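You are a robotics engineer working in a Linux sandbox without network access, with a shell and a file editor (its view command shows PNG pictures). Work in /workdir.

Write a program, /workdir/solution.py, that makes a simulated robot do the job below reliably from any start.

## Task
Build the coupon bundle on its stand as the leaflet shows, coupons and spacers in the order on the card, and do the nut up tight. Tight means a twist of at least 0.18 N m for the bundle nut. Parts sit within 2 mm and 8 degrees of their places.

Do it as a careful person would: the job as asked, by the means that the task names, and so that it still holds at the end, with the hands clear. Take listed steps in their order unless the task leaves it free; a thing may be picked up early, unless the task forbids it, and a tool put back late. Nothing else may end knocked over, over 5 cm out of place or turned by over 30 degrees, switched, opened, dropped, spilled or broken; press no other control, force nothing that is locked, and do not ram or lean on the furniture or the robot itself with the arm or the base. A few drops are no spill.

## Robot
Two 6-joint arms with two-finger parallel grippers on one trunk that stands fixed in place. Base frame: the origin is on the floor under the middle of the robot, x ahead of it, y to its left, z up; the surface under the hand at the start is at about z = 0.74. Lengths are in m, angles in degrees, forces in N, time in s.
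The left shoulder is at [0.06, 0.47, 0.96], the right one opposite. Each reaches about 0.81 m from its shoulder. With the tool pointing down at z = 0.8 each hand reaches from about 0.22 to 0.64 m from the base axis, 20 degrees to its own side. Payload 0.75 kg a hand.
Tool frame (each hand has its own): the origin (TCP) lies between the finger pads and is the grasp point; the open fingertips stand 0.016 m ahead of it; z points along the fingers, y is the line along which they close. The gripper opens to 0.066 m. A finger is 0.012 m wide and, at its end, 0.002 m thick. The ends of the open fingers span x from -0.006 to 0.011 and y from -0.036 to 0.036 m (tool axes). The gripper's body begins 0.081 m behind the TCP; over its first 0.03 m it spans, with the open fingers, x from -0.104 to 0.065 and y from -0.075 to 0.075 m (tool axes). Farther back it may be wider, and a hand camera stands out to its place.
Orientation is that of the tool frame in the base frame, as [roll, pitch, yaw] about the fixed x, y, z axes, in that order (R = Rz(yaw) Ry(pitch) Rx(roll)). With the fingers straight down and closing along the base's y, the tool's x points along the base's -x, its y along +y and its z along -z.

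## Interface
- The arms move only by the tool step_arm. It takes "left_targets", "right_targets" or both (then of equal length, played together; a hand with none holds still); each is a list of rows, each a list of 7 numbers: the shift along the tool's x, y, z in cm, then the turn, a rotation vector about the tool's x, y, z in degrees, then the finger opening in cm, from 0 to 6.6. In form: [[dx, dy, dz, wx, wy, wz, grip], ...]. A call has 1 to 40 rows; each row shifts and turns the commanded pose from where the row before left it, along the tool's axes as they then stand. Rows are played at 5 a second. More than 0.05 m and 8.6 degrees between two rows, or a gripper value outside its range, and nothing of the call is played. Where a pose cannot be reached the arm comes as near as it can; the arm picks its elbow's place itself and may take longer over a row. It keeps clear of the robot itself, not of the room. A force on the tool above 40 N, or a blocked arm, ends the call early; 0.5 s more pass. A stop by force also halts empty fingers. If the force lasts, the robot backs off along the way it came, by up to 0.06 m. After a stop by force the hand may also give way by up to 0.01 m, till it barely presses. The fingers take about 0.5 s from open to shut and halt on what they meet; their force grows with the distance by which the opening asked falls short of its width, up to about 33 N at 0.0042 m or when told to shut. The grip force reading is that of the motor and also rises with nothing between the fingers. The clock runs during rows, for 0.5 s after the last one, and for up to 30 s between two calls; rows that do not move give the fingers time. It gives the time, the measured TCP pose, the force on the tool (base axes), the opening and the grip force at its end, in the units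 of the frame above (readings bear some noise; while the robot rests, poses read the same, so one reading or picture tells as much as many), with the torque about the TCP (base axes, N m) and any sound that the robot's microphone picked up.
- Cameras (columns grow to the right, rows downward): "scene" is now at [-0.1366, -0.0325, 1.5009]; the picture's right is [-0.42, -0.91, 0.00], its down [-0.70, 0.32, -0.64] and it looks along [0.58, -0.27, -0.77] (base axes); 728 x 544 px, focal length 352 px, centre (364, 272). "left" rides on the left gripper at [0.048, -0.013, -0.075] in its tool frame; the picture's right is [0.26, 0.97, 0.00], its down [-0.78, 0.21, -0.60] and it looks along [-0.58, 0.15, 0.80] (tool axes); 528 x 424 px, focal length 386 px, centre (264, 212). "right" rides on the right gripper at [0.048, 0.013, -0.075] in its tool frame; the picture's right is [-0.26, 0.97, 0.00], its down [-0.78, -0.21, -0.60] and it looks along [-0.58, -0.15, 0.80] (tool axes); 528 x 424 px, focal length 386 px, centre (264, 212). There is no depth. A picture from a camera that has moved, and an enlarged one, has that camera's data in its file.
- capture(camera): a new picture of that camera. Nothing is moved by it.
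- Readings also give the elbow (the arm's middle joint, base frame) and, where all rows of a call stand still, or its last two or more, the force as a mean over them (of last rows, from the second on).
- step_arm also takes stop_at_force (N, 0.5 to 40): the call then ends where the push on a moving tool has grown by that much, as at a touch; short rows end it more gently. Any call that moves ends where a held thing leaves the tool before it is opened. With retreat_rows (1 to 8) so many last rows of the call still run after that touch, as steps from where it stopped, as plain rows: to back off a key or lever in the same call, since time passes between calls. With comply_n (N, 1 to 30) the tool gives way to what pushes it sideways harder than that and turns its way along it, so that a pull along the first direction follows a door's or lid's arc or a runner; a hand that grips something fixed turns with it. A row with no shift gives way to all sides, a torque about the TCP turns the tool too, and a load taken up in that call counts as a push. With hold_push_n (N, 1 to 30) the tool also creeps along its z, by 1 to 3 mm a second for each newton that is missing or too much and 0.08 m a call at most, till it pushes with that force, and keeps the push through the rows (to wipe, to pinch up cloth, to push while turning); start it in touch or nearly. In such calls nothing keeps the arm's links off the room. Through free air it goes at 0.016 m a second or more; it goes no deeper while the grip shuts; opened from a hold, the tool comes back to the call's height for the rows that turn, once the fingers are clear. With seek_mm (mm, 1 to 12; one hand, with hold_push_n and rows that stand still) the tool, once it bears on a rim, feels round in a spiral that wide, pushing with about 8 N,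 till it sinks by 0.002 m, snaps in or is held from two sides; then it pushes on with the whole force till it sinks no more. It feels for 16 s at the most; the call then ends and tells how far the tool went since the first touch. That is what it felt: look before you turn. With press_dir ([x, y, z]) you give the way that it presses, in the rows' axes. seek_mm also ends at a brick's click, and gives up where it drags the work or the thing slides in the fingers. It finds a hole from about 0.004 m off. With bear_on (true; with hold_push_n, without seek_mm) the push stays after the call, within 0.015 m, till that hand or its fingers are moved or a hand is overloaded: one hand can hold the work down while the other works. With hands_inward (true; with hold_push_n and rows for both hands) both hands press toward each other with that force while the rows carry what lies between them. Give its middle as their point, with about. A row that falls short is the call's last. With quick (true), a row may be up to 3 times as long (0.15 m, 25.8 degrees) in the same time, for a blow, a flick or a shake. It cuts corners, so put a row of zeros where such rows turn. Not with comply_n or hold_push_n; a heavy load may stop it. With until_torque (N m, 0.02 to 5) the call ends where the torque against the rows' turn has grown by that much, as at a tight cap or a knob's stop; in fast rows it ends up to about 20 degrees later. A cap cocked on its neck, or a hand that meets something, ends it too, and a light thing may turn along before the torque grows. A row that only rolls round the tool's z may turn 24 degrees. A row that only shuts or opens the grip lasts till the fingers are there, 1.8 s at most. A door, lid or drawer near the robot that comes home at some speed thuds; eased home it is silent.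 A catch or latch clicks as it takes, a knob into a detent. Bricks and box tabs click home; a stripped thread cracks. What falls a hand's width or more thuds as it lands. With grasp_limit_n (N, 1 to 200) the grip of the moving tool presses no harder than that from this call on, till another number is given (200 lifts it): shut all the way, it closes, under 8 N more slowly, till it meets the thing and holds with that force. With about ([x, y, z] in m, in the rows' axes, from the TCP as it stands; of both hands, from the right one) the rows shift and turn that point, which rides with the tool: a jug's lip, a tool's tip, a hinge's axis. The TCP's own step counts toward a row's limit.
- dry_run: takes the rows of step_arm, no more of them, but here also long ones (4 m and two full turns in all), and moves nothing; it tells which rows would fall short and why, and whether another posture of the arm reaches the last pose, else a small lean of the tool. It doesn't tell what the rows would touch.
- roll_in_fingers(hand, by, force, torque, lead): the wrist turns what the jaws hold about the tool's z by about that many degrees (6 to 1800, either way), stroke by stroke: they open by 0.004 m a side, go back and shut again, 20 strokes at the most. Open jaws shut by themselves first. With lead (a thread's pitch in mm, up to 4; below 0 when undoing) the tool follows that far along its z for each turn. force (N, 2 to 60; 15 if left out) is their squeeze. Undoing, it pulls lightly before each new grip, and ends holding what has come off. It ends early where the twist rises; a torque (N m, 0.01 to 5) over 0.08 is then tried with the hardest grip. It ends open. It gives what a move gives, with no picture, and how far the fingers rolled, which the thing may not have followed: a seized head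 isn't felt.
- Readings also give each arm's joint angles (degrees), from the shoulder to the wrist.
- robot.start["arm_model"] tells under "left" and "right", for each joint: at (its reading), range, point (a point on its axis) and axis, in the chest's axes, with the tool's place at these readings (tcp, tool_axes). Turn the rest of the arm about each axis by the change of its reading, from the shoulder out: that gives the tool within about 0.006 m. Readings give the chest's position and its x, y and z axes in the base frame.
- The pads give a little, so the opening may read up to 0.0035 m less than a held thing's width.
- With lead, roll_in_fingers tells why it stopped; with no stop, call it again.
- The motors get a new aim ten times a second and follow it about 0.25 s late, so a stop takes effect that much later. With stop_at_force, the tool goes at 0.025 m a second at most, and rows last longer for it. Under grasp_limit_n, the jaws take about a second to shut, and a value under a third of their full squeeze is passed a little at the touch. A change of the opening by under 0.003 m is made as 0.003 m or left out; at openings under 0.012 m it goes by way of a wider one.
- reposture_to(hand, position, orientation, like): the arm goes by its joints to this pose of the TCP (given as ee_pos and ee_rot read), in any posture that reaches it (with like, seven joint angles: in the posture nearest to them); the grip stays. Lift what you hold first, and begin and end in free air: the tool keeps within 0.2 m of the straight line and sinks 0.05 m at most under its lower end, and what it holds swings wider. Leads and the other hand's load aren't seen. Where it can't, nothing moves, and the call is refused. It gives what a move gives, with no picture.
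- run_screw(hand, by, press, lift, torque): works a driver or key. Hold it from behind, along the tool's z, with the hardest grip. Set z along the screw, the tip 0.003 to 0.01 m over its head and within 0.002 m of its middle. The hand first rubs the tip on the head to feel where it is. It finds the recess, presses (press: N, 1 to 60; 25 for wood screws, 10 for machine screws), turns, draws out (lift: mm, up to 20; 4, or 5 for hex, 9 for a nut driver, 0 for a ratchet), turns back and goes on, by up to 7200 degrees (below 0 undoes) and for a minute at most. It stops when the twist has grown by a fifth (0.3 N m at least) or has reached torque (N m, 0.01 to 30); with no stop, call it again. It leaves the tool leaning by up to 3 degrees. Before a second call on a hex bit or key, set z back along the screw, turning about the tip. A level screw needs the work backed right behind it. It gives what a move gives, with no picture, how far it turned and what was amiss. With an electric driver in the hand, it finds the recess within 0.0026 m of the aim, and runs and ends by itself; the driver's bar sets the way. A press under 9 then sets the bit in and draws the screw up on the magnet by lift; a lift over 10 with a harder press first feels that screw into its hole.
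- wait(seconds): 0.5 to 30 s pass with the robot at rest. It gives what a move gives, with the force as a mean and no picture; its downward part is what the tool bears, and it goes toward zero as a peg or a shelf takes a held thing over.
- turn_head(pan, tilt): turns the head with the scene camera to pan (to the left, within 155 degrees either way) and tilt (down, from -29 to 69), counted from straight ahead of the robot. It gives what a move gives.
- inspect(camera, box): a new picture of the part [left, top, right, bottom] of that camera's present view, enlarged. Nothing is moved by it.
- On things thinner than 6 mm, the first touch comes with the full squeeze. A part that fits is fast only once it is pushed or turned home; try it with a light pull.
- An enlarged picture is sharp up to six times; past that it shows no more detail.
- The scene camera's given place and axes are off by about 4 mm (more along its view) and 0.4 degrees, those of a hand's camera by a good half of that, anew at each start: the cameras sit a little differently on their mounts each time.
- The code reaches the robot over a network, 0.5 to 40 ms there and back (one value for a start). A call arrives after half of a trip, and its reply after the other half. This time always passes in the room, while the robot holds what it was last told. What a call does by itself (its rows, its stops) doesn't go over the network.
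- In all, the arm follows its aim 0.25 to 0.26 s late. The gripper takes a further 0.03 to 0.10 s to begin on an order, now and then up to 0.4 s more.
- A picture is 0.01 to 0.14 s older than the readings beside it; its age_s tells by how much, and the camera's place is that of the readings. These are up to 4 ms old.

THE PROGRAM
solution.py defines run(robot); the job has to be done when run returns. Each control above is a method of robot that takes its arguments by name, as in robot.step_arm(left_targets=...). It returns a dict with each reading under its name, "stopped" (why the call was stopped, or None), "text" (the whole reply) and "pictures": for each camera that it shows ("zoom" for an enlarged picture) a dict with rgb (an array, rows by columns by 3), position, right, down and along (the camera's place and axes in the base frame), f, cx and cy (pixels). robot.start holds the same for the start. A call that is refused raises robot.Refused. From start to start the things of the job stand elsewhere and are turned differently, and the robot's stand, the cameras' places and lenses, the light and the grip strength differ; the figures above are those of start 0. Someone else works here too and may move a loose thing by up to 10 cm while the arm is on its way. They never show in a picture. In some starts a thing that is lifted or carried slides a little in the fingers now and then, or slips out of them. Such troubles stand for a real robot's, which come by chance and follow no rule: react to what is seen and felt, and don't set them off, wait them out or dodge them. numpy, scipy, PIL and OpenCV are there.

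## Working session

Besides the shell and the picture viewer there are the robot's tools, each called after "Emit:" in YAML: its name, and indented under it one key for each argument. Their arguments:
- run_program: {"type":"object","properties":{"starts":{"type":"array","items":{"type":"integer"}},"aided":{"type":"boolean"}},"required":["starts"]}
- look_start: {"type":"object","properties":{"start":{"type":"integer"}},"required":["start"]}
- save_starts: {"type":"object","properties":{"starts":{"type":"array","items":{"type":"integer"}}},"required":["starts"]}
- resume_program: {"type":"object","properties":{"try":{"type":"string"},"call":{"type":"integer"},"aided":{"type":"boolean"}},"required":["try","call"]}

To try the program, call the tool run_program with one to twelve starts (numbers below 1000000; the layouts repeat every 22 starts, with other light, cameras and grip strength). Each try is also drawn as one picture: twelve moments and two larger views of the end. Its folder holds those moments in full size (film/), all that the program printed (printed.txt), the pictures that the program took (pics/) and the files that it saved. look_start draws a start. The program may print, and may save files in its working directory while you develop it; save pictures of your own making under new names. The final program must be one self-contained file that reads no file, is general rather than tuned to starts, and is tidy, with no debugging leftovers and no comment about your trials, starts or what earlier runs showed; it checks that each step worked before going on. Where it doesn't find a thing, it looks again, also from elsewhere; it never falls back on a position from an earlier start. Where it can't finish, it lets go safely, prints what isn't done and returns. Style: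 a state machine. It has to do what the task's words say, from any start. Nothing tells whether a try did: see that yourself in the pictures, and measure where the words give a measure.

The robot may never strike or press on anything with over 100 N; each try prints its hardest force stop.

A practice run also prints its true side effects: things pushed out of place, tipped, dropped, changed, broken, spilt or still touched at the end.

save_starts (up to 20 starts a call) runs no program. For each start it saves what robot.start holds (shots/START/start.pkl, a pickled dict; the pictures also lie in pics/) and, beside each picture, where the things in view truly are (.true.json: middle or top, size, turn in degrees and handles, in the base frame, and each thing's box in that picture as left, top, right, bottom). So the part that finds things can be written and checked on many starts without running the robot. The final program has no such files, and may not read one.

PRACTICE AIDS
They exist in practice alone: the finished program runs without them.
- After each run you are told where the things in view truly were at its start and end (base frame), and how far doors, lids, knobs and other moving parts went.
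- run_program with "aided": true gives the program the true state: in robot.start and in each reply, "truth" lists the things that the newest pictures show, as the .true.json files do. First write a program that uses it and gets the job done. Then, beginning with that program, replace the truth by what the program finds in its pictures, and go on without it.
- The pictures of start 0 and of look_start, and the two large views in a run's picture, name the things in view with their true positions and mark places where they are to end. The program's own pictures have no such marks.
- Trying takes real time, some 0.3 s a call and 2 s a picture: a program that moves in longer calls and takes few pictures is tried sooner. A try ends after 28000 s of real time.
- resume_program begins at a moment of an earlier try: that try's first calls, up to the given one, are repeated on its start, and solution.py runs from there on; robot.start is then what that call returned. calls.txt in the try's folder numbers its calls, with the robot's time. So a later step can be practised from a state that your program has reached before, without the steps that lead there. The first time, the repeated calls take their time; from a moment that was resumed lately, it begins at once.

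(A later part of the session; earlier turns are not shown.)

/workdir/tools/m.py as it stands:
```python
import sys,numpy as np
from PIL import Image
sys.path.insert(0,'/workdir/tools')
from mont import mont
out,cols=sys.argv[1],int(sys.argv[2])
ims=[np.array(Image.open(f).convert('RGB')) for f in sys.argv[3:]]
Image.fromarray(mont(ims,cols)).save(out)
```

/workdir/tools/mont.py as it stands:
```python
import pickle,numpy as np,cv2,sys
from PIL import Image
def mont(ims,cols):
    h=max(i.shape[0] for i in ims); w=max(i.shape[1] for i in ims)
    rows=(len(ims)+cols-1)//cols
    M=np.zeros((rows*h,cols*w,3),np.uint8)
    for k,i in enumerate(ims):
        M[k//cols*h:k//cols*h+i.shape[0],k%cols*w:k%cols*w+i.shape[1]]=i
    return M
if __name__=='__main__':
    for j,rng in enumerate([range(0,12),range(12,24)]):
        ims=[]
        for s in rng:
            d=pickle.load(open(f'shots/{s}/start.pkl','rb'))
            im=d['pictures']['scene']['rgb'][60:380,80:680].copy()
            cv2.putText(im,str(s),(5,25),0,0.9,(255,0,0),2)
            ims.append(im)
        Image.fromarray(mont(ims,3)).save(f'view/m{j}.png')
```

View /workdir/view/a.png

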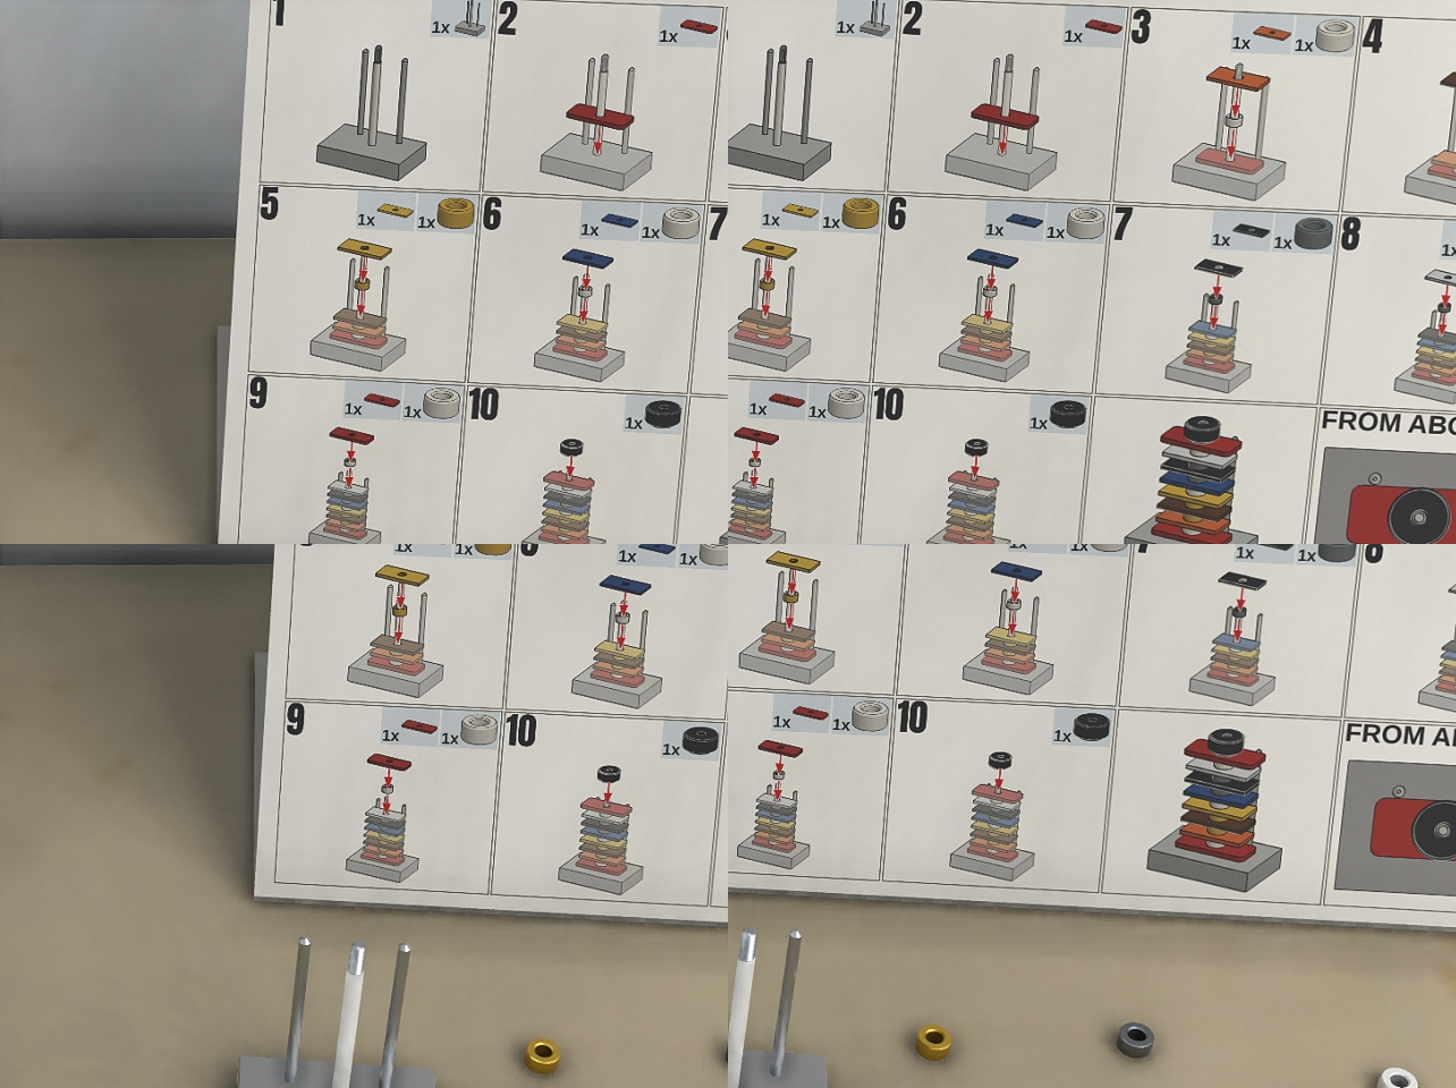

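View /workdir/view/b.png

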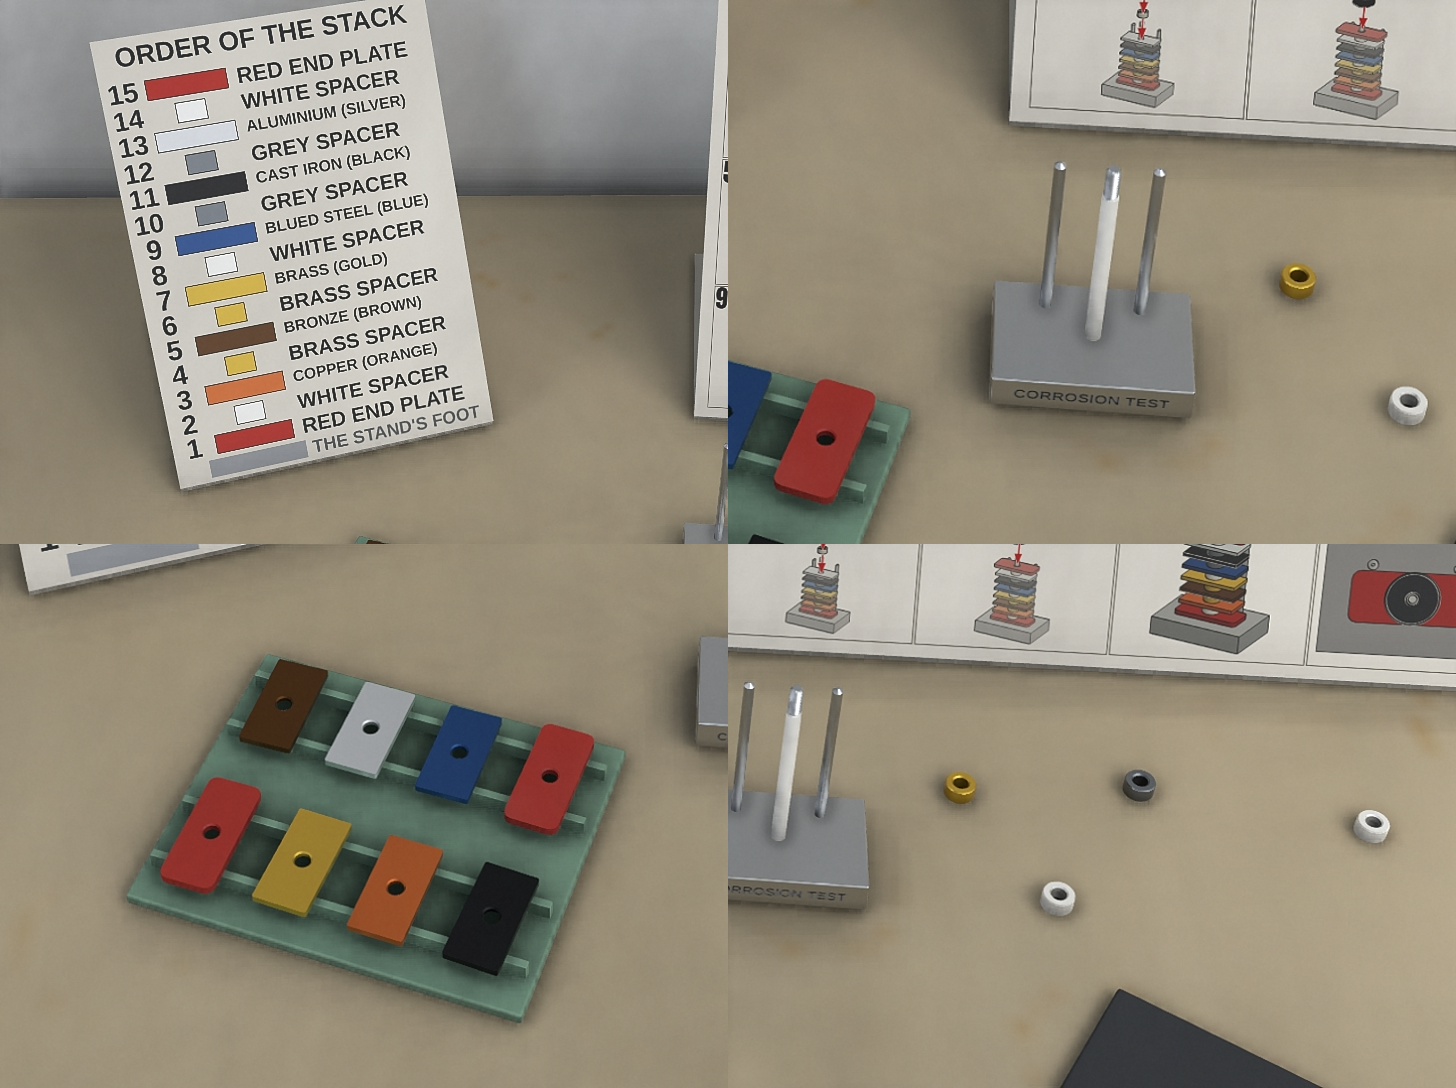

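```bash
cd /workdir; cat > tools/layouts.py <<'E'
import json,numpy as np
def layout(s):
    things={}
    for ss in (s,s+22):
      for c in ['scene','left','right']:
        try: d=json.load(open(f'/workdir/shots/{ss}/pics/000_{c}.true.json'))
        except: continue
        for t in d['things']:
            things[(t['name'],tuple(t['centre']))]=t
    return list(things.values())
if __name__=='__main__':
  for s in range(22):
    T=layout(s)
    def dd(t): 
        p=np.array(t['centre'][:2]); return np.hypot(*(p-[0.06,0.47])),np.hypot(*(p-[0.06,-0.47]))
    st=[t for t in T if t['name']=='coupon stand'][0]
    cp=[min(dd(t)) for t in T if t['name'].endswith('coupon') or t['name']=='end plate']
    cl=[dd(t)[0] for t in T if t['name'].endswith('coupon') or t['name']=='end plate']
    sp=[min(dd(t)) for t in T if t['name'].endswith('spacer')]
    nut=[np.round(dd(t),2) for t in T if t['name'].endswith('nut')]
    print(s,'stand L/R',np.round(dd(st),3),'yaw',st['yaw'],'coupon max',round(max(cp),3),'L',round(max(cl),3),'spacers',np.round(sorted(sp)[::-1],2),nut)
E
python3 tools/layouts.py
cat > tools/lib0.py <<'E'
import numpy as np, json, pickle, time
from scipy.spatial.transform import Rotation as Rot
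def Rof(r): return Rot.from_euler('xyz',r,degrees=True).as_matrix()
def rv(v): return Rot.from_rotvec(np.radians(v)).as_matrix()
DOWN=Rof([180,0,180])
def rows_to(p0,R0,p1,R1,grip,step=0.04,ang=8):
    w=Rot.from_matrix(R0.T@R1).as_rotvec()
    n=int(max(1,np.ceil(np.linalg.norm(p1-p0)/step),np.ceil(np.degrees(np.linalg.norm(w))/ang)))
    out=[];R=R0
    for i in range(n):
        d=R.T@(p1-p0)/n*100
        out.append([*d,*np.degrees(w/n),grip]); R=R@Rot.from_rotvec(w/n).as_matrix()
    return [[float(x) for x in r] for r in out]
def proj(pic,P):
    d=np.asarray(P)-pic['position']
    z=d@pic['along']
    return pic['cx']+pic['f']*(d@pic['right'])/z, pic['cy']+pic['f']*(d@pic['down'])/z
class B:
    def __init__(s,robot):
        s.r=robot; s.last=robot.start; s.log=[]; s.n=0
        s.cmd={h:(np.array(s.last[h+'_ee_pos']),Rof(s.last[h+'_ee_rot'])) for h in('left','right')}
        s.g={'left':6.6,'right':6.6}
    def call(s,name,tag='',**kw):
        r=getattr(s.r,name)(**kw); s.n+=1
        if 'left_ee_pos' in r: s.last=r
        s.log.append(dict(n=s.n,name=name,tag=tag,kw=kw,reply={k:v for k,v in r.items() if k!='pictures'},state={k:v for k,v in s.last.items() if k!='pictures'},pics={c:{k:v for k,v in p.items() if k!='rgb'} for c,p in r.get('pictures',{}).items()},cmd=dict(s.cmd)))
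        return r
    def pose(s,h): return np.array(s.last[h+'_ee_pos']),Rof(s.last[h+'_ee_rot'])
    def move(s,h,p,R=None,g=None,step=0.04,ang=8,hold=0,**kw):
        p=np.array(p,float); R=s.cmd[h][1] if R is None else R
        if g is not None: s.g[h]=g
        rows=rows_to(*s.cmd[h],p,R,s.g[h],step,ang)+[[0,0,0,0,0,0,s.g[h]]]*hold
        s.cmd[h]=(p,R)
        r=s.call('step_arm',**{h+'_targets':rows},**kw)
        q,Q=s.pose(h)
        print(s.n,h,'t',r['time'],'cmd',np.round(p,4),'err mm',np.round((q-p)*1000,1),'deg',np.round(np.degrees(Rot.from_matrix(Q@R.T).as_rotvec()),1),'F',r[h+'_contact_force'],'w',r[h+'_gripper_width'],r[h+'_grasp_force'],r['stopped'] or '')
        return r
    def cap(s,c,tag=''): return s.call('capture',tag,camera=c)['pictures'][c]
    def zoom(s,c,box,tag=''): return s.call('inspect',tag,camera=c,box=[int(b) for b in box])['pictures']['zoom']
    def save(s): pickle.dump(s.log,open('log.pkl','wb'))
E
cat > tools/e1.py <<'E'
def run(robot):
    b=B(robot)
    b.move('right',[0.25,-0.4,1.0],DOWN)
    b.move('left',[0.30,0.28,0.95],DOWN)
    b.cap('left','open')
    for g in (4.0,2.5,1.5,0):
        b.move('left',[0.30,0.28,0.95],g=g,hold=3)
        b.cap('left','g%g'%g); 
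    b.zoom('left',[176,110,352,250],'tips')
    b.move('left',[0.30,0.28,0.95],g=6.6,hold=3)
    # over the stand
    b.move('left',[0.33,0.11,0.90],DOWN)
    b.cap('left','stand')
    p=np.array([0.33,0.11,0.90])
    for d in [(0,0,0),(1,0,0),(1,0,0),(1,0,0),(1,0,0),(-1,0,0),(-1,0,0),(-1,0,0),(-1,0,0),(0,1,0),(0,1,0),(0,1,0),(0,1,0),(0,-1,0),(0,-1,0),(0,-1,0),(0,-1,0),(0,0,1),(0,0,1),(0,0,1),(0,0,-1),(0,0,-1),(0,0,-1),(0,0,-1)]:
        p=p+np.array(d)*0.001
        b.move('left',p)
    for yaw in (-90,-45,45,90):
        b.move('left',[0.33,0.11,0.90],rv([0,0,yaw])@DOWN)
        b.cap('left','stand yaw%d'%yaw)
    b.move('left',[0.33,0.11,0.90],DOWN)
    b.move('left',[0.46,0.29,0.90],DOWN)
    b.move('left',[0.46,0.29,0.82],DOWN)
    b.cap('left','rack')
    b.move('left',[0.46,0.29,0.82],rv([0,0,-90])@DOWN)
    b.cap('left','rack')
    b.save()
E
cat tools/lib0.py tools/e1.py > solution.py
```

```text
0 stand L/R [0.789 0.594] yaw -96.0 coupon max 0.647 L 0.667 spacers [0.59 0.56 0.51 0.51 0.29] [array([1.2, 0.5])]
1 stand L/R [0.783 0.643] yaw -104.0 coupon max 0.627 L 0.627 spacers [0.65 0.6  0.57 0.56 0.56 0.46 0.41] [array([0.7 , 0.55])]
2 stand L/R [0.771 0.402] yaw 69.0 coupon max 0.654 L 0.71 spacers [0.67 0.6  0.52 0.46 0.46 0.38 0.32] []
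3 stand L/R [0.552 0.664] yaw -33.0 coupon max 0.595 L 0.595 spacers [0.68 0.55 0.53 0.52] [array([0.91, 0.61])]
4 stand L/R [0.67  0.728] yaw 44.0 coupon max 0.613 L 0.613 spacers [0.65 0.57 0.56 0.53 0.53 0.49] [array([0.87, 0.31])]
5 stand L/R [0.45 0.64] yaw 3.0 coupon max 0.523 L 0.523 spacers [0.71 0.56 0.56 0.48 0.42] [array([0.9 , 0.62])]
6 stand L/R [0.807 0.546] yaw 1.0 coupon max 0.622 L 0.646 spacers [0.55 0.55 0.5  0.47 0.26] [array([0.96, 0.36])]
7 stand L/R [0.438 0.659] yaw -30.0 coupon max 0.601 L 0.601 spacers [0.68 0.66 0.53 0.51 0.45 0.44] [array([0.78, 0.41])]
8 stand L/R [0.66  0.627] yaw 73.0 coupon max 0.527 L 0.527 spacers [0.67 0.59 0.58 0.55 0.36] [array([0.98, 0.4 ])]
9 stand L/R [0.773 0.622] yaw -64.0 coupon max 0.615 L 0.615 spacers [0.56 0.53 0.52 0.52 0.52 0.39 0.33] []
10 stand L/R [0.656 0.573] yaw -43.0 coupon max 0.636 L 0.636 spacers [0.7  0.65 0.54 0.4 ] [array([1.01, 0.5 ])]
11 stand L/R [0.742 0.38 ] yaw 133.0 coupon max 0.464 L 0.464 spacers [0.69 0.65 0.62 0.6  0.54 0.54 0.52] []
12 stand L/R [0.783 0.631] yaw 135.0 coupon max 0.636 L 0.636 spacers [0.71 0.62 0.56 0.55 0.54 0.31 0.31] []
13 stand L/R [0.591 0.551] yaw -53.0 coupon max 0.457 L 0.457 spacers [0.68 0.65 0.53 0.44 0.41 0.38] [array([0.91, 0.35])]
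14 stand L/R [0.662 0.676] yaw 99.0 coupon max 0.547 L 0.547 spacers [0.72 0.65 0.63 0.59 0.57 0.56 0.51] []
15 stand L/R [0.64 0.71] yaw -43.0 coupon max 0.438 L 0.438 spacers [0.64 0.59 0.55 0.52 0.4 ] [array([0.85, 0.29])]
16 stand L/R [0.653 0.506] yaw -92.0 coupon max 0.612 L 0.612 spacers [0.7  0.63 0.62 0.58 0.54 0.48 0.32] []
17 stand L/R [0.733 0.677] yaw -140.0 coupon max 0.577 L 0.577 spacers [0.7  0.64 0.6  0.56 0.55 0.54 0.48] []
18 stand L/R [0.829 0.564] yaw -47.0 coupon max 0.646 L 0.676 spacers [0.66 0.63 0.58 0.45 0.39 0.33] [array([0.73, 0.43])]
19 stand L/R [0.686 0.714] yaw -73.0 coupon max 0.629 L 0.629 spacers [0.7  0.64 0.58 0.57 0.47 0.4 ] [array([0.64, 0.65])]
20 stand L/R [0.751 0.489] yaw -163.0 coupon max 0.631 L 0.656 spacers [0.66 0.63 0.59 0.57 0.54 0.37] [array([1.23, 0.57])]
21 stand L/R [0.627 0.633] yaw 96.0 coupon max 0.556 L 0.556 spacers [0.66 0.57 0.53 0.53 0.48 0.4 ] [array([0.7 , 0.72])]
```

Emit:
run_program:
  starts: [5]
  aided: true

```text
start 5: the program ran to its end; ended at 48 s after 53 calls; force stops 0; side effects: none; picture: runs/005_start5/film.png
truly, at the start (base frame, m): coupon stand middle [0.33, 0.11, 0.798], turned 3.0 degrees; end plate middle [0.525, 0.231, 0.756], turned 5.0 degrees; copper coupon middle [0.441, 0.266, 0.756], turned 6.0 degrees; brass spacer middle [0.493, 0.112, 0.744], turned 68.0 degrees; bronze coupon middle [0.511, 0.362, 0.756], turned 8.0 degrees; brass coupon middle [0.436, 0.31, 0.756], turned 5.0 degrees; plastic spacer middle [0.556, -0.22, 0.744], turned 20.0 degrees; blued steel coupon middle [0.52, 0.275, 0.756], turned 7.0 degrees; steel spacer middle [0.523, -0.335, 0.744], turned -32.0 degrees; cast iron coupon middle [0.445, 0.223, 0.756], turned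 4.0 degrees; steel spacer middle [0.435, -0.285, 0.744], turned -52.0 degrees; aluminium coupon middle [0.516, 0.319, 0.756], turned 6.0 degrees; plastic spacer middle [0.627, -0.04, 0.744], turned -176.0 degrees; end plate middle [0.431, 0.354, 0.756], turned 7.0 degrees; bundle nut middle [0.629, -0.233, 0.747], turned 170.0 degrees; ribbed board middle [0.478, 0.292, 0.747], turned -84.0 degrees
truly, at the end (base frame, m): coupon stand middle [0.33, 0.11, 0.798], turned 3.0 degrees; end plate middle [0.525, 0.231, 0.756], turned 5.0 degrees; plastic spacer middle [0.465, 0.055, 0.744], turned 63.0 degrees; copper coupon middle [0.441, 0.266, 0.756], turned 6.0 degrees; brass spacer middle [0.493, 0.112, 0.744], turned 68.0 degrees; brass spacer middle [0.62, 0.114, 0.744], turned -63.0 degrees; brass coupon middle [0.436, 0.31, 0.756], turned 5.0 degrees; blued steel coupon middle [0.52, 0.275, 0.756], turned 7.0 degrees; steel spacer middle [0.523, -0.335, 0.744], turned -32.0 degrees; cast iron coupon middle [0.445, 0.223, 0.756], turned 4.0 degrees; steel spacer middle [0.435, -0.285, 0.744], turned -52.0 degrees; aluminium coupon middle [0.516, 0.319, 0.756], turned 6.0 degrees; end plate middle [0.431, 0.354, 0.756], turned 7.0 degrees; bundle nut middle [0.629, -0.233, 0.747], turned 170.0 degrees; ribbed board middle [0.478, 0.292, 0.747], turned -84.0 degrees; order card middle [0.797, 0.311, 0.873], turned -92.0 degrees
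0.112 0.9  ] err mm [ 4.  -0.3 -0.8] deg [ 0.2 -0.1  0.1] F [1.8, -1.7, 0.2] w 0.0659 0.1 
27 left t 21.4 cmd [0.33  0.113 0.9  ] err mm [ 2.6  0.2 -3. ] deg [ 0.4 -0.   0. ] F [0.7, -1.8, 0.3] w 0.0659 0.0 
28 left t 22.1 cmd [0.33  0.114 0.9  ] err mm [ 2.5 -0.8 -3.1] deg [ 0.5 -0.  -0. ] F [0.3, -2.5, -0.5] w 0.0659 0.2 
29 left t 22.8 cmd [0.33  0.113 0.9  ] err mm [ 2.4  0.3 -3.1] deg [ 0.5 -0.  -0. ] F [1.2, -1.9, -0.6] w 0.0659 0.1 
30 left t 23.5 cmd [0.33  0.112 0.9  ] err mm [ 2.4  1.3 -3.1] deg [ 0.5 -0.  -0. ] F [1.1, 0.5, -0.3] w 0.0659 0.1 
31 left t 24.2 cmd [0.33  0.111 0.9  ] err mm [ 2.2  2.5 -3. ] deg [ 0.5  0.1 -0. ] F [-0.1, -0.2, 0.2] w 0.0659 0.0 
32 left t 24.9 cmd [0.33 0.11 0.9 ] err mm [ 2.1  3.6 -3. ] deg [0.6 0.1 0.1] F [0.2, 0.8, -0.2] w 0.0659 0.1 
33 left t 25.6 cmd [0.33  0.11  0.901] err mm [ 1.8  3.8 -4.2] deg [0.7 0.2 0.1] F [-0.9, 1.0, -0.2] w 0.0659 0.1 
34 left t 26.4 cmd [0.33  0.11  0.902] err mm [ 0.8  4.  -4.9] deg [0.9 0.4 0.1] F [-0.9, 1.8, -0.4] w 0.0659 0.1 
35 left t 27.1 cmd [0.33  0.11  0.903] err mm [ 0.8  3.9 -5.7] deg [0.9 0.3 0.1] F [-0.8, 2.1, -1.2] w 0.0659 0.1 
36 left t 27.8 cmd [0.33  0.11  0.902] err mm [ 0.9  3.8 -4.6] deg [0.8 0.3 0.1] F [-0.4, 0.8, -0.3] w 0.0659 0.1 
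37 left t 28.6 cmd [0.33  0.11  0.901] err mm [ 1.1  3.3 -3.1] deg [0.8 0.3 0.1] F [0.5, 0.4, -0.8] w 0.0659 0.0 
38 left t 29.3 cmd [0.33 0.11 0.9 ] err mm [ 1.7  2.6 -2.2] deg [0.5 0.1 0.1] F [-0.6, 1.0, -0.1] w 0.0659 0.0 
39 left t 30.0 cmd [0.33  0.11  0.899] err mm [ 2.2  1.8 -1. ] deg [ 0.3 -0.1  0.1] F [-0.2, -0.2, 0.1] w 0.0659 0.1 
40 left t 32.9 cmd [0.33 0.11 0.9 ] err mm [ 1.4  2.6 -1.9] deg [ 0.7 -0.1  0.9] F [-0.2, 0.1, 0.3] w 0.0659 0.1 
42 left t 34.6 cmd [0.33 0.11 0.9 ] err mm [ 1.3  2.7 -1.9] deg [ 0.8 -0.1 -0.3] F [-1.1, 0.2, -1.1] w 0.0659 0.1 
44 left t 37.7 cmd [0.33 0.11 0.9 ] err mm [ 0.9  2.3 -1.6] deg [ 0.6  0.1 -0.3] F [-0.5, 2.5, 0.1] w 0.0659 0.0 
46 left t 39.4 cmd [0.33 0.11 0.9 ] err mm [ 1.1  1.4 -1.6] deg [ 0.5 -0.  -0.6] F [0.8, 0.0, 0.9] w 0.0659 0.1 
48 left t 42.3 cmd [0.33 0.11 0.9 ] err mm [ 1.3  1.7 -1.5] deg [0.6 0.  0.6] F [-1.0, 0.7, 0.1] w 0.0659 0.0 
49 left t 44.0 cmd [0.46 0.29 0.9 ] err mm [-4.3 -1.6  0.9] deg [0.1 0.2 0.4] F [-3.0, 1.9, -0.4] w 0.0659 0.0 
50 left t 45.2 cmd [0.46 0.29 0.82] err mm [ 3.9 -5.5  5. ] deg [-0.3 -0.6  0.1] F [0.1, -0.8, 1.2] w 0.0659 0.0 
52 left t 48.1 cmd [0.46 0.29 0.82] err mm [ 1.2 -2.3  1.2] deg [-0.3 -0.1  0.5] F [0.0, 0.0, 0.0] w 0.0659 0.0
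```

```bash
cd /workdir/runs/005_start5; ls . pics | head -60; head -26 printed.txt; cd pics; python3 /workdir/tools/m.py /workdir/view/a.png 3 $(ls 0*.png | grep -v 000_)
```

```text
.:
calls.txt
film
film.png
log.pkl
pics
printed.txt
solution.py

pics:
000_left.json
000_left.png
000_right.json
000_right.png
000_scene.json
000_scene.png
003_left.json
003_left.png
005_left.json
005_left.png
008_left.json
008_left.png
010_left.json
010_left.png
012_left.json
012_left.png
013_zoom.json
013_zoom.png
017_left.json
017_left.png
046_left.json
046_left.png
049_left.json
049_left.png
051_left.json
051_left.png
053_left.json
053_left.png
058_left.json
058_left.png
061_left.json
061_left.png
1 right t 2.3 cmd [ 0.25 -0.4   1.  ] err mm [1.3 2.7 1.2] deg [0.4 0.2 0.1] F [1.4, 0.6, 0.6] w 0.0659 0.0 
2 left t 3.4 cmd [0.3  0.28 0.95] err mm [ 3.4 -2.3  2. ] deg [ 0.1  0.1 -0. ] F [1.6, -1.4, 0.0] w 0.0659 0.1 
4 left t 5.0 cmd [0.3  0.28 0.95] err mm [ 2.5 -2.2  1.6] deg [0. 0. 0.] F [1.5, -0.6, -0.5] w 0.0402 0.0 
6 left t 6.5 cmd [0.3  0.28 0.95] err mm [ 2.1 -2.   1.6] deg [-0.1 -0.2 -0. ] F [1.3, -0.6, -0.6] w 0.025 0.0 
8 left t 8.0 cmd [0.3  0.28 0.95] err mm [ 1.8 -2.1  2.1] deg [ 0.1 -0.3  0. ] F [0.6, -0.5, -0.8] w 0.0148 0.0 
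10 left t 9.6 cmd [0.3  0.28 0.95] err mm [ 1.2 -2.8  1.9] deg [-0.1 -0.1  0.1] F [1.2, -0.7, -0.6] w 0.0 25.7 
13 left t 11.3 cmd [0.3  0.28 0.95] err mm [ 0.8 -3.   1.9] deg [-0.2 -0.   0.2] F [0.9, -1.2, -0.2] w 0.0659 0.0 
14 left t 12.8 cmd [0.33 0.11 0.9 ] err mm [0.6 5.  0.7] deg [ 0.1  0.1 -0. ] F [-2.0, 1.7, -0.4] w 0.0659 0.0 
16 left t 13.6 cmd [0.33 0.11 0.9 ] err mm [2.2 4.5 1.3] deg [0.3 0.  0. ] F [-1.2, 1.9, 0.3] w 0.0659 0.1 
17 left t 14.3 cmd [0.331 0.11  0.9  ] err mm [1.3 4.4 1.4] deg [0.3 0.  0. ] F [-1.3, 1.8, 0.3] w 0.0659 0.1 
18 left t 15.0 cmd [0.332 0.11  0.9  ] err mm [0.9 3.4 0.8] deg [0.3 0.  0. ] F [-1.4, 1.9, -0.5] w 0.0659 0.1 
19 left t 15.7 cmd [0.333 0.11  0.9  ] err mm [0.  3.2 0.3] deg [ 0.4 -0.   0. ] F [-0.8, 2.3, -0.2] w 0.0659 0.2 
20 left t 16.4 cmd [0.334 0.11  0.9  ] err mm [-0.2  2.1 -0.4] deg [ 0.3 -0.  -0. ] F [-1.4, 2.2, -0.1] w 0.0659 0.0 
21 left t 17.1 cmd [0.333 0.11  0.9  ] err mm [ 0.9  2.  -0.3] deg [ 0.3 -0.  -0. ] F [-0.4, 0.3, 0.6] w 0.0659 0.1 
22 left t 17.8 cmd [0.332 0.11  0.9  ] err mm [ 1.9  1.9 -0.3] deg [ 0.3 -0.1  0. ] F [-1.5, -0.1, 0.4] w 0.0659 0.1 
23 left t 18.5 cmd [0.331 0.11  0.9  ] err mm [ 3.2  1.6 -0.3] deg [ 0.2 -0.1  0. ] F [0.7, 0.0, 0.1] w 0.0659 0.0 
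24 left t 19.2 cmd [0.33 0.11 0.9 ] err mm [ 4.2  1.6 -0.4] deg [ 0.2 -0.1  0.1] F [-0.1, 0.0, -1.0] w 0.0659 0.0 
25 left t 20.0 cmd [0.33  0.111 0.9  ] err mm [ 4.3  0.2 -0.3] deg [ 0.1 -0.2  0.1] F [1.1, -1.1, 0.3] w 0.0659 0.1 
26 left t 20.7 cmd [0.33  0.112 0.9  ] err mm [ 4.  -0.3 -0.8] deg [ 0.2 -0.1  0.1] F [1.8, -1.7, 0.2] w 0.0659 0.1 
27 left t 21.4 cmd [0.33  0.113 0.9  ] err mm [ 2.6  0.2 -3. ] deg [ 0.4 -0.   0. ] F [0.7, -1.8, 0.3] w 0.0659 0.0 
28 left t 22.1 cmd [0.33  0.114 0.9  ] err mm [ 2.5 -0.8 -3.1] deg [ 0.5 -0.  -0. ] F [0.3, -2.5, -0.5] w 0.0659 0.2 
29 left t 22.8 cmd [0.33  0.113 0.9  ] err mm [ 2.4  0.3 -3.1] deg [ 0.5 -0.  -0. ] F [1.2, -1.9, -0.6] w 0.0659 0.1 
30 left t 23.5 cmd [0.33  0.112 0.9  ] err mm [ 2.4  1.3 -3.1] deg [ 0.5 -0.  -0. ] F [1.1, 0.5, -0.3] w 0.0659 0.1 
31 left t 24.2 cmd [0.33  0.111 0.9  ] err mm [ 2.2  2.5 -3. ] deg [ 0.5  0.1 -0. ] F [-0.1, -0.2, 0.2] w 0.0659 0.0 
32 left t 24.9 cmd [0.33 0.11 0.9 ] err mm [ 2.1  3.6 -3. ] deg [0.6 0.1 0.1] F [0.2, 0.8, -0.2] w 0.0659 0.1 
33 left t 25.6 cmd [0.33  0.11  0.901] err mm [ 1.8  3.8 -4.2] deg [0.7 0.2 0.1] F [-0.9, 1.0, -0.2] w 0.0659 0.1 
```

View /workdir/view/a.png

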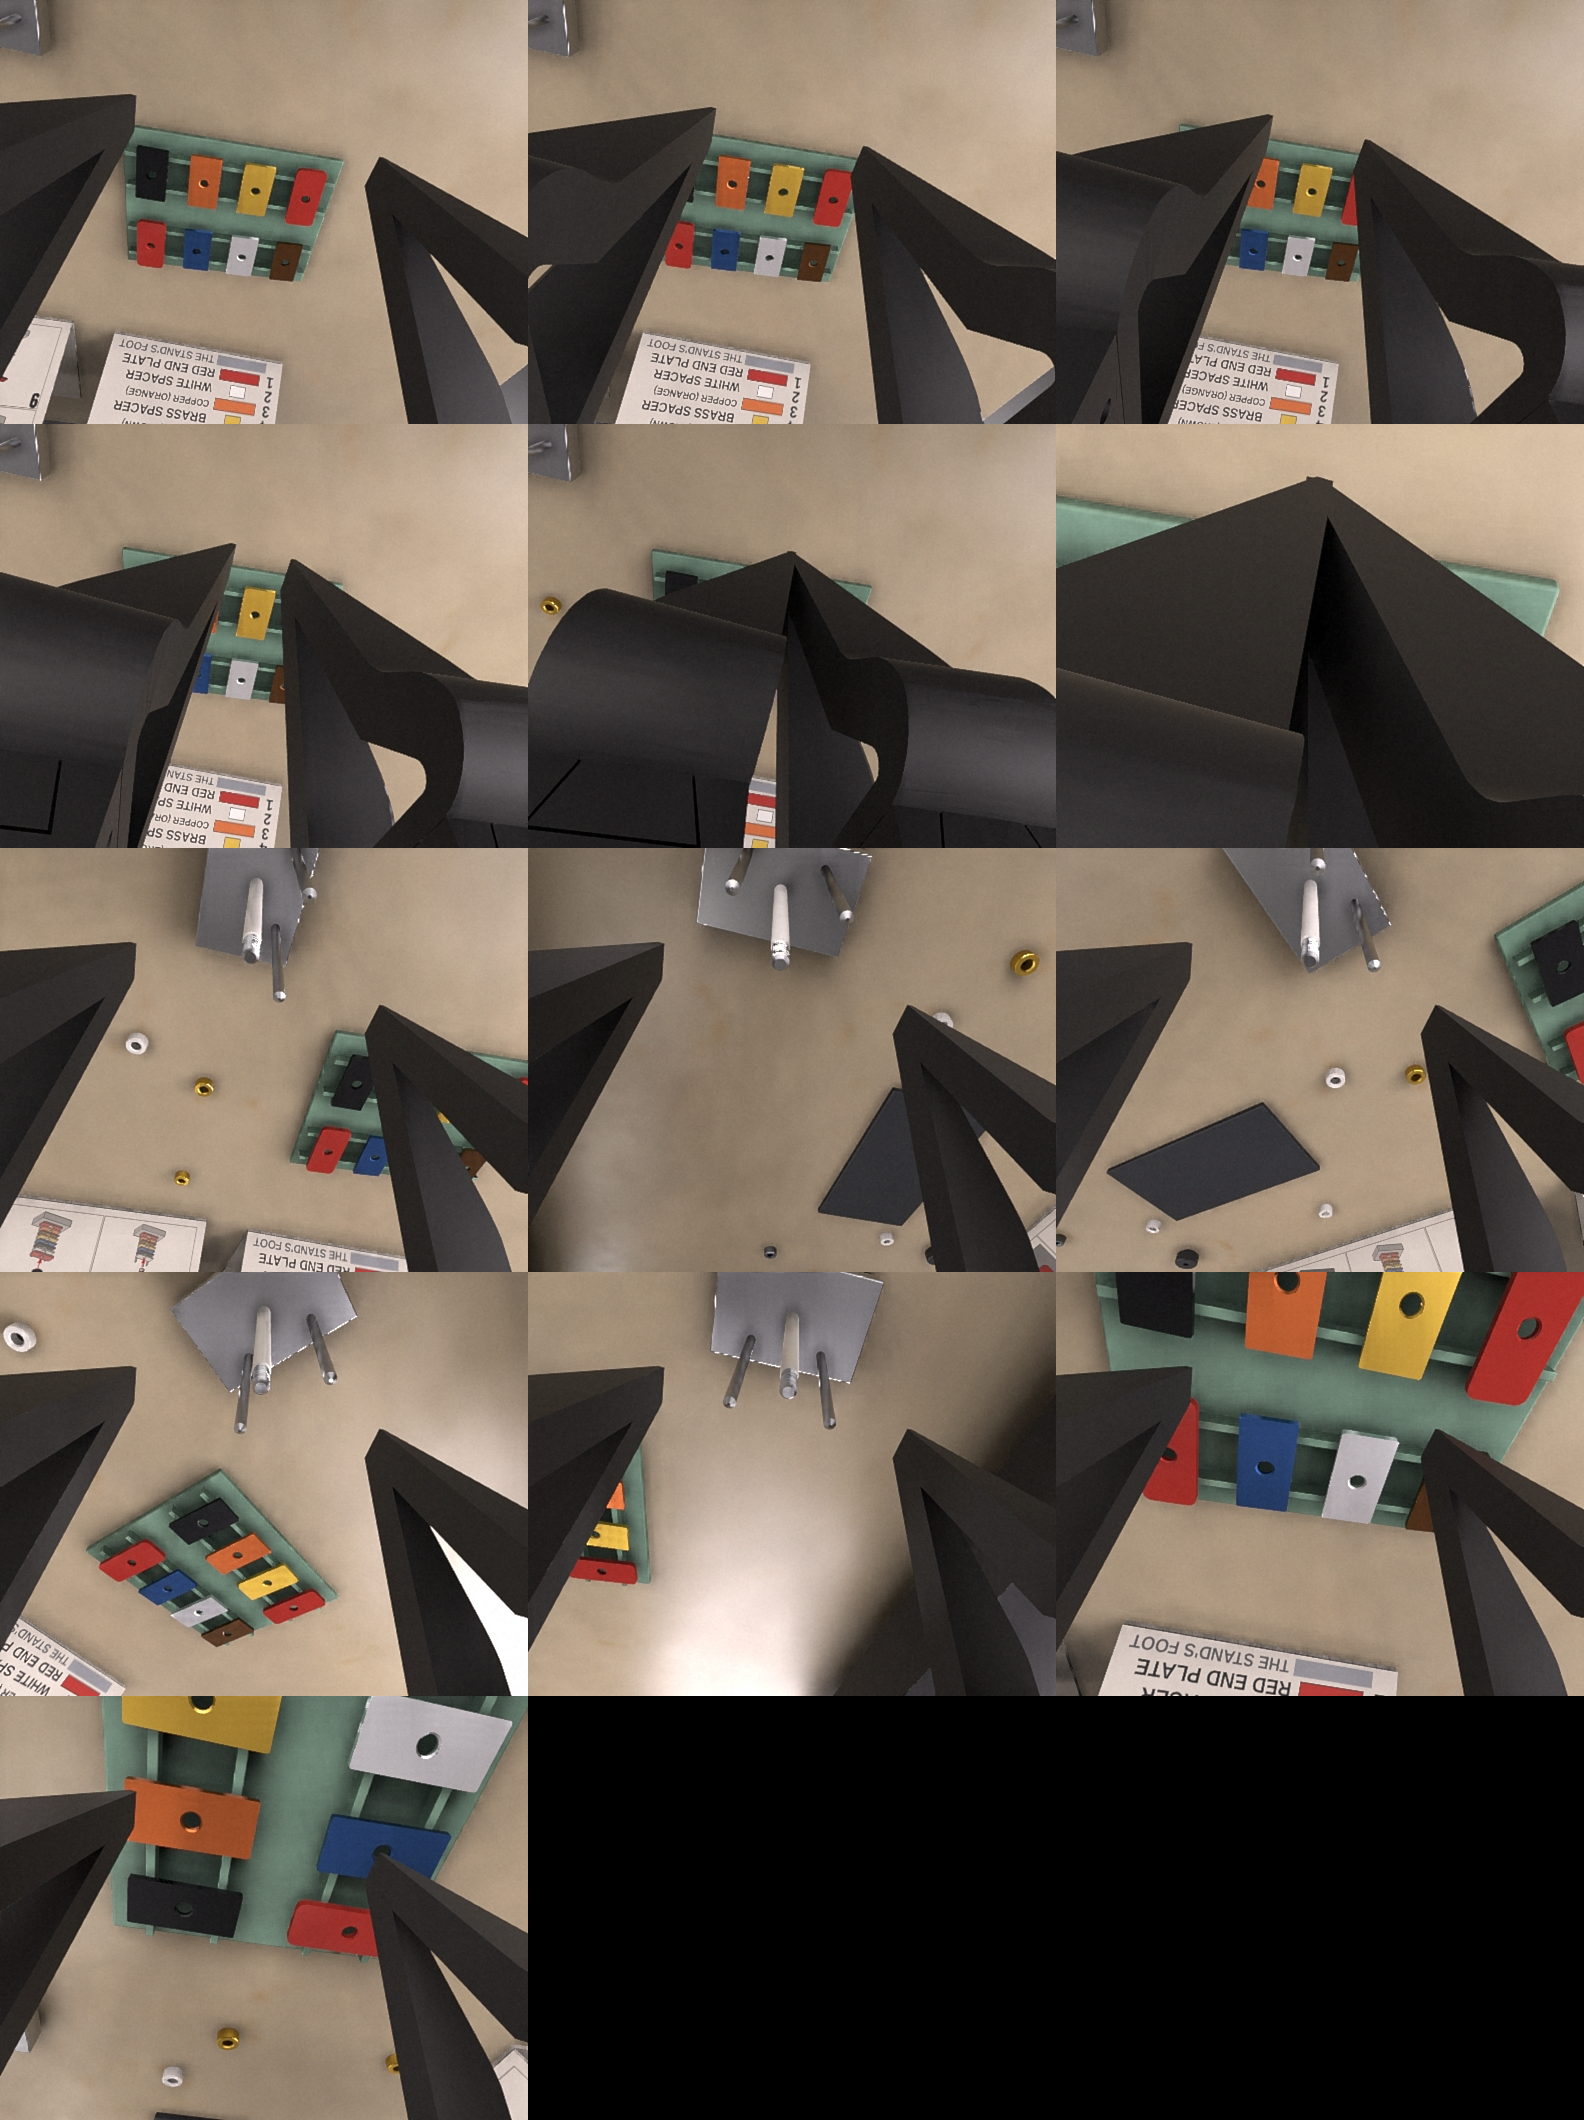

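```bash
cd /workdir; cat > tools/camerr.py <<'E'
import json,pickle,numpy as np
from scipy.spatial.transform import Rotation as Rot
from scipy.optimize import least_squares
def corners(t):
    s=np.array(t['size'])/2; c=np.array(t['centre']); R=Rot.from_euler('z',t['yaw'],degrees=True).as_matrix()
    if 'spacer' in t['name'] and 'board' not in t['name'] or 'nut' in t['name']:
        a=np.linspace(0,6.283,24); P=np.array([[s[0]*np.cos(x),s[0]*np.sin(x),k*s[2]] for x in a for k in(-1,1)])
    else: P=np.array([[i,j,k] for i in(-1,1) for j in(-1,1) for k in(-1,1)])*s
    return c+P@R.T
def fit(pic,things,W,H):
    T=[t for t in things if 'box' in t and 'stand' not in t['name'] and 'card' not in t['name'] and t['tilt']==0 and min(t['box'][:2])>1 and t['box'][2]<W-2 and t['box'][3]<H-2]
    if len(T)<5: return None
    R0=np.array([pic['right'],pic['down'],pic['along']]).T; p0=np.array(pic['position'])
    def res(x):
        R=Rot.from_rotvec(x[:3]).as_matrix()@R0; p=p0+x[3:]
        o=[]
        for t in T:
            d=(corners(t)-p)@R; u=pic['cx']+pic['f']*d[:,0]/d[:,2]; v=pic['cy']+pic['f']*d[:,1]/d[:,2]
            b=t['box']; o+=[(u.min()+u.max()-b[0]-b[2])/2,(v.min()+v.max()-b[1]-b[3])/2]
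        return np.r_[o,x[3:]*50]
    r=least_squares(res,np.zeros(6),loss='soft_l1')
    return r.x,np.sqrt(np.mean(r.fun**2)),len(T)
if __name__=='__main__':
  for c in ('left','right','scene'):
    for s in range(24):
        d=pickle.load(open(f'shots/{s}/start.pkl','rb')); pic=d['pictures'][c]
        th=json.load(open(f'shots/{s}/pics/000_{c}.true.json'))['things']
        r=fit(pic,th,pic['rgb'].shape[1],pic['rgb'].shape[0])
        if r: print(c,s,'rot',np.round(np.degrees(r[0][:3]),1),'pos',np.round(r[0][3:]*1000,1),'rms %.1f'%r[1],r[2],'f',pic['f'], np.round(d[c+'_ee_pos'],2) if c!='scene' else '')
E
python3 tools/camerr.py
```

```text
left 0 rot [ 1.7 -0.6 -2.5] pos [-2.1 -2.  -5.4] rms 0.3 8 f 385.9 [0.29 0.05 1.06]
left 1 rot [-3.2  1.5 -0.4] pos [-1.2  3.7 -1. ] rms 0.2 8 f 385.9 [0.35 0.07 0.98]
left 2 rot [-0.6  2.7  2.8] pos [ 9.4 -2.5  5.2] rms 3.2 7 f 385.9 [0.35 0.05 1.01]
left 3 rot [ 1.  -2.1  1.5] pos [ -7.7  -5.3 -15.2] rms 5.7 8 f 385.9 [0.44 0.41 1.04]
left 4 rot [ 4.5 -0.3 -2.5] pos [ 7.5  2.7 -3.8] rms 0.2 8 f 385.9 [0.32 0.16 1.04]
left 5 rot [ 0.3 -2.2  2.3] pos [-8.3 -2.  -0.5] rms 0.5 10 f 385.9 [0.37 0.27 1.01]
left 6 rot [ 0.9 -0.1  3.1] pos [ 1.1 -4.2  5.2] rms 0.2 8 f 385.9 [0.28 0.05 1.06]
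left 7 rot [ 1.   0.3 -0.7] pos [-1.6 -2.3  2.9] rms 2.4 9 f 385.9 [0.33 0.35 1.06]
left 8 rot [-0.1  0.2 -2.1] pos [ 0.8  0.7 -3. ] rms 0.6 10 f 385.9 [0.38 0.18 0.99]
left 9 rot [ 1.4 -3.5  0.8] pos [ -4.1 -11.   -7.4] rms 0.3 9 f 385.9 [0.34 0.1  1.01]
left 10 rot [-1.7  0.2 -1.3] pos [ 2.5  5.  -2.8] rms 1.9 8 f 385.9 [0.37 0.19 1.01]
left 11 rot [ 0.8 -0.7  5.4] pos [ 0.5 -5.7 -4.4] rms 0.6 9 f 385.9 [0.35 0.22 1.08]
left 12 rot [-1.9  2.4  2.3] pos [ 0.6 -6.6  5.5] rms 0.6 9 f 385.9 [0.33 0.12 1.  ]
left 13 rot [ 2.  -2.9 -0.5] pos [-5.6 -6.2 -4.9] rms 0.3 8 f 385.9 [0.37 0.2  1.02]
left 14 rot [ 0.4 -1.2  3.2] pos [-2.1 -7.6 -0.5] rms 0.3 9 f 385.9 [0.32 0.16 1.04]
left 15 rot [-2.5 -0.8  3.5] pos [-1.6  4.   1. ] rms 0.6 7 f 385.9 [0.32 0.3  1.02]
left 16 rot [ 2.6 -0.1 -0.9] pos [ 2.   3.6 -2. ] rms 0.2 8 f 385.9 [0.33 0.13 1.03]
left 17 rot [-0.3  0.9 -4.7] pos [7.6 4.6 1.3] rms 0.2 9 f 385.9 [0.3  0.19 1.08]
left 18 rot [ 0.3  2.2 -1. ] pos [10.2 16.9  4. ] rms 5.0 8 f 385.9 [0.35 0.06 1.02]
left 19 rot [-1.  -1.   5.3] pos [-1.1 -7.4  1.4] rms 0.3 9 f 385.9 [0.37 0.19 1.  ]
left 20 rot [ 0.9 -0.6 -2.4] pos [ 0.1  6.  -0.1] rms 2.9 8 f 385.9 [0.35 0.06 1.01]
left 21 rot [-0.   1.7 -1. ] pos [2.3 4.  0.3] rms 0.3 6 f 385.9 [0.36 0.21 1.01]
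left 22 rot [ 1.1 -1.  -2.8] pos [-4.6  0.7 -3.1] rms 0.2 8 f 385.9 [0.28 0.06 1.05]
left 23 rot [-2.6  1.6 -0.4] pos [-1.3 -0.6  8.5] rms 0.4 8 f 385.9 [0.34 0.11 1.04]
right 0 rot [ 2.5  6.1 -8.9] pos [31.3 12.7 10.7] rms 2.2 8 f 385.9 [ 0.34 -0.24  1.08]
right 1 rot [ 2.1  4.2 -0.9] pos [ 2.7 -8.8  0.6] rms 0.2 5 f 385.9 [ 0.39 -0.22  1.01]
right 2 rot [ 0.5  1.5 -0.7] pos [ 3.  -2.5  4.7] rms 0.2 6 f 385.9 [ 0.41 -0.28  1.06]
right 3 rot [ 0.6 -2.  -1.3] pos [-7.1  7.2  0.4] rms 0.2 6 f 385.9 [ 0.35 -0.06  1.02]
right 4 rot [ 1.5 -0.1 -0.9] pos [-2.7  0.5 -0.7] rms 0.3 5 f 385.9 [ 0.33 -0.12  0.99]
right 6 rot [-0.9 -1.5  0.2] pos [-2.3  6.1  1.2] rms 0.3 6 f 385.9 [ 0.39 -0.3   0.99]
right 7 rot [0.7 0.1 0.3] pos [-0.6  0.7  0.8] rms 0.3 6 f 385.9 [ 0.35 -0.02  0.95]
right 8 rot [ 0.5 -0.8  2. ] pos [-2.1 -2.9  4. ] rms 0.2 5 f 385.9 [ 0.33 -0.12  1.02]
right 9 rot [ 1.5 -1.6 -5.3] pos [-11.5   5.1   1.9] rms 0.3 5 f 385.9 [ 0.37 -0.2   0.98]
right 11 rot [ 4.1  2.1 -3.3] pos [0.3 0.7 9.6] rms 0.7 5 f 385.9 [ 0.27 -0.09  1.06]
right 12 rot [ 0.4  1.7 -0.3] pos [ 2.6 -6.1  4.2] rms 0.4 8 f 385.9 [ 0.32 -0.15  1.05]
right 15 rot [1.6 2.6 2.5] pos [-1.2 -0.8  6. ] rms 0.1 5 f 385.9 [ 0.28 -0.06  1.06]
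right 16 rot [-1.1 -0.3  1.6] pos [-2.5 -0.9  2.6] rms 0.2 7 f 385.9 [ 0.32 -0.14  1.04]
right 17 rot [ 1.2 -1.3  0.2] pos [-1.8  3.7 -2.1] rms 0.5 5 f 385.9 [ 0.37 -0.18  0.98]
right 18 rot [-0.2  0.2 -1.4] pos [ 2.3 -1.4 -1.4] rms 0.1 5 f 385.9 [ 0.38 -0.27  1.02]
right 19 rot [-2.6  0.2 -0.5] pos [ 7.2  0.4 -1.3] rms 0.2 6 f 385.9 [ 0.34 -0.1   1.01]
right 20 rot [4.7 3.2 0.8] pos [-0.3 -7.9  3.3] rms 0.3 7 f 385.9 [ 0.34 -0.24  1.06]
right 21 rot [-0.2  3.4 -1.4] pos [ 7.2 -0.2 -0.7] rms 1.8 8 f 385.9 [ 0.28 -0.07  1.07]
right 23 rot [1.5 4.2 0.1] pos [-0.3 -4.6  3.7] rms 0.2 5 f 385.9 [ 0.36 -0.22  1.06]
scene 0 rot [ 0.3 -0.4  0.1] pos [-4.  -3.3  1.4] rms 0.2 10 f 351.8 
scene 1 rot [ 0.6 -0.8 -0.1] pos [-2.5 -0.9 -1.3] rms 0.2 10 f 373.5 
scene 2 rot [-0.1  0.4  0. ] pos [ 3.2  2.3 -0.7] rms 0.2 8 f 287.6 
scene 3 rot [0.5 0.2 0.1] pos [-0.7 -0.9  2.2] rms 0.3 13 f 365.9 
scene 4 rot [-0.2  0.1 -0.2] pos [-2.8  3.8  1.7] rms 0.2 10 f 373.3 
scene 5 rot [ 0.1 -0.1  0.3] pos [-2.1 -0.4 -0. ] rms 0.3 10 f 344.7 
scene 6 rot [-0.   0.5  0. ] pos [ 2.4 -0.4  2.5] rms 0.2 11 f 327.7 
scene 7 rot [0.2 0.1 0.2] pos [ 1.6  0.4 -1.7] rms 0.2 12 f 360.8 
scene 8 rot [-0.1  0.4  0.1] pos [-0.3 -1.8 -0.4] rms 0.3 14 f 371.2 
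scene 9 rot [ 0.  -0.6  0.1] pos [-3.3 -0.7 -1.8] rms 0.2 11 f 360.2 
scene 10 rot [-0.1  0.4 -0.1] pos [ 8.3  0.4 -0.3] rms 0.2 11 f 279.4 
scene 11 rot [ 0.1  0.4 -0.2] pos [0.2 0.9 2.1] rms 0.2 8 f 289.3 
scene 12 rot [-0.2 -0.6  0.4] pos [ 1.5 -0.6 -3.7] rms 0.2 8 f 276.0 
scene 13 rot [-0.4 -0.1  0. ] pos [ 0.  -0.8  1.2] rms 0.2 12 f 365.1 
scene 14 rot [0.4 0.2 0.4] pos [1.7 1.3 0.3] rms 0.2 8 f 332.2 
scene 15 rot [ 0.3 -0.2 -0.1] pos [-1.8 -0.5  2.3] rms 0.2 10 f 271.6 
scene 16 rot [-0.1  0.   0.4] pos [-4.9 -2.4  4.7] rms 0.2 8 f 326.7 
scene 17 rot [ 0.3 -0.  -0. ] pos [1.3 4.2 0.5] rms 0.3 8 f 275.4 
scene 18 rot [ 0.1 -0.4 -0.1] pos [-4.6 -1.   1.6] rms 0.2 10 f 360.2 
scene 19 rot [-0.1 -0.3 -0.3] pos [-0.1  0.4 -0.2] rms 0.2 9 f 320.4 
scene 20 rot [-0.   0.2  0.2] pos [ 2.1  2.2 -2.7] rms 0.2 9 f 291.8 
scene 21 rot [ 0.2 -0.  -0.1] pos [ 5.  -0.4 -5. ] rms 0.2 9 f 303.0 
scene 22 rot [-0.3 -0.2 -0. ] pos [0.  2.2 0.2] rms 0.3 10 f 306.3 
scene 23 rot [-0.   0.3 -0.2] pos [-2.9 -0.3  2.3] rms 0.2 9 f 314.5 
```

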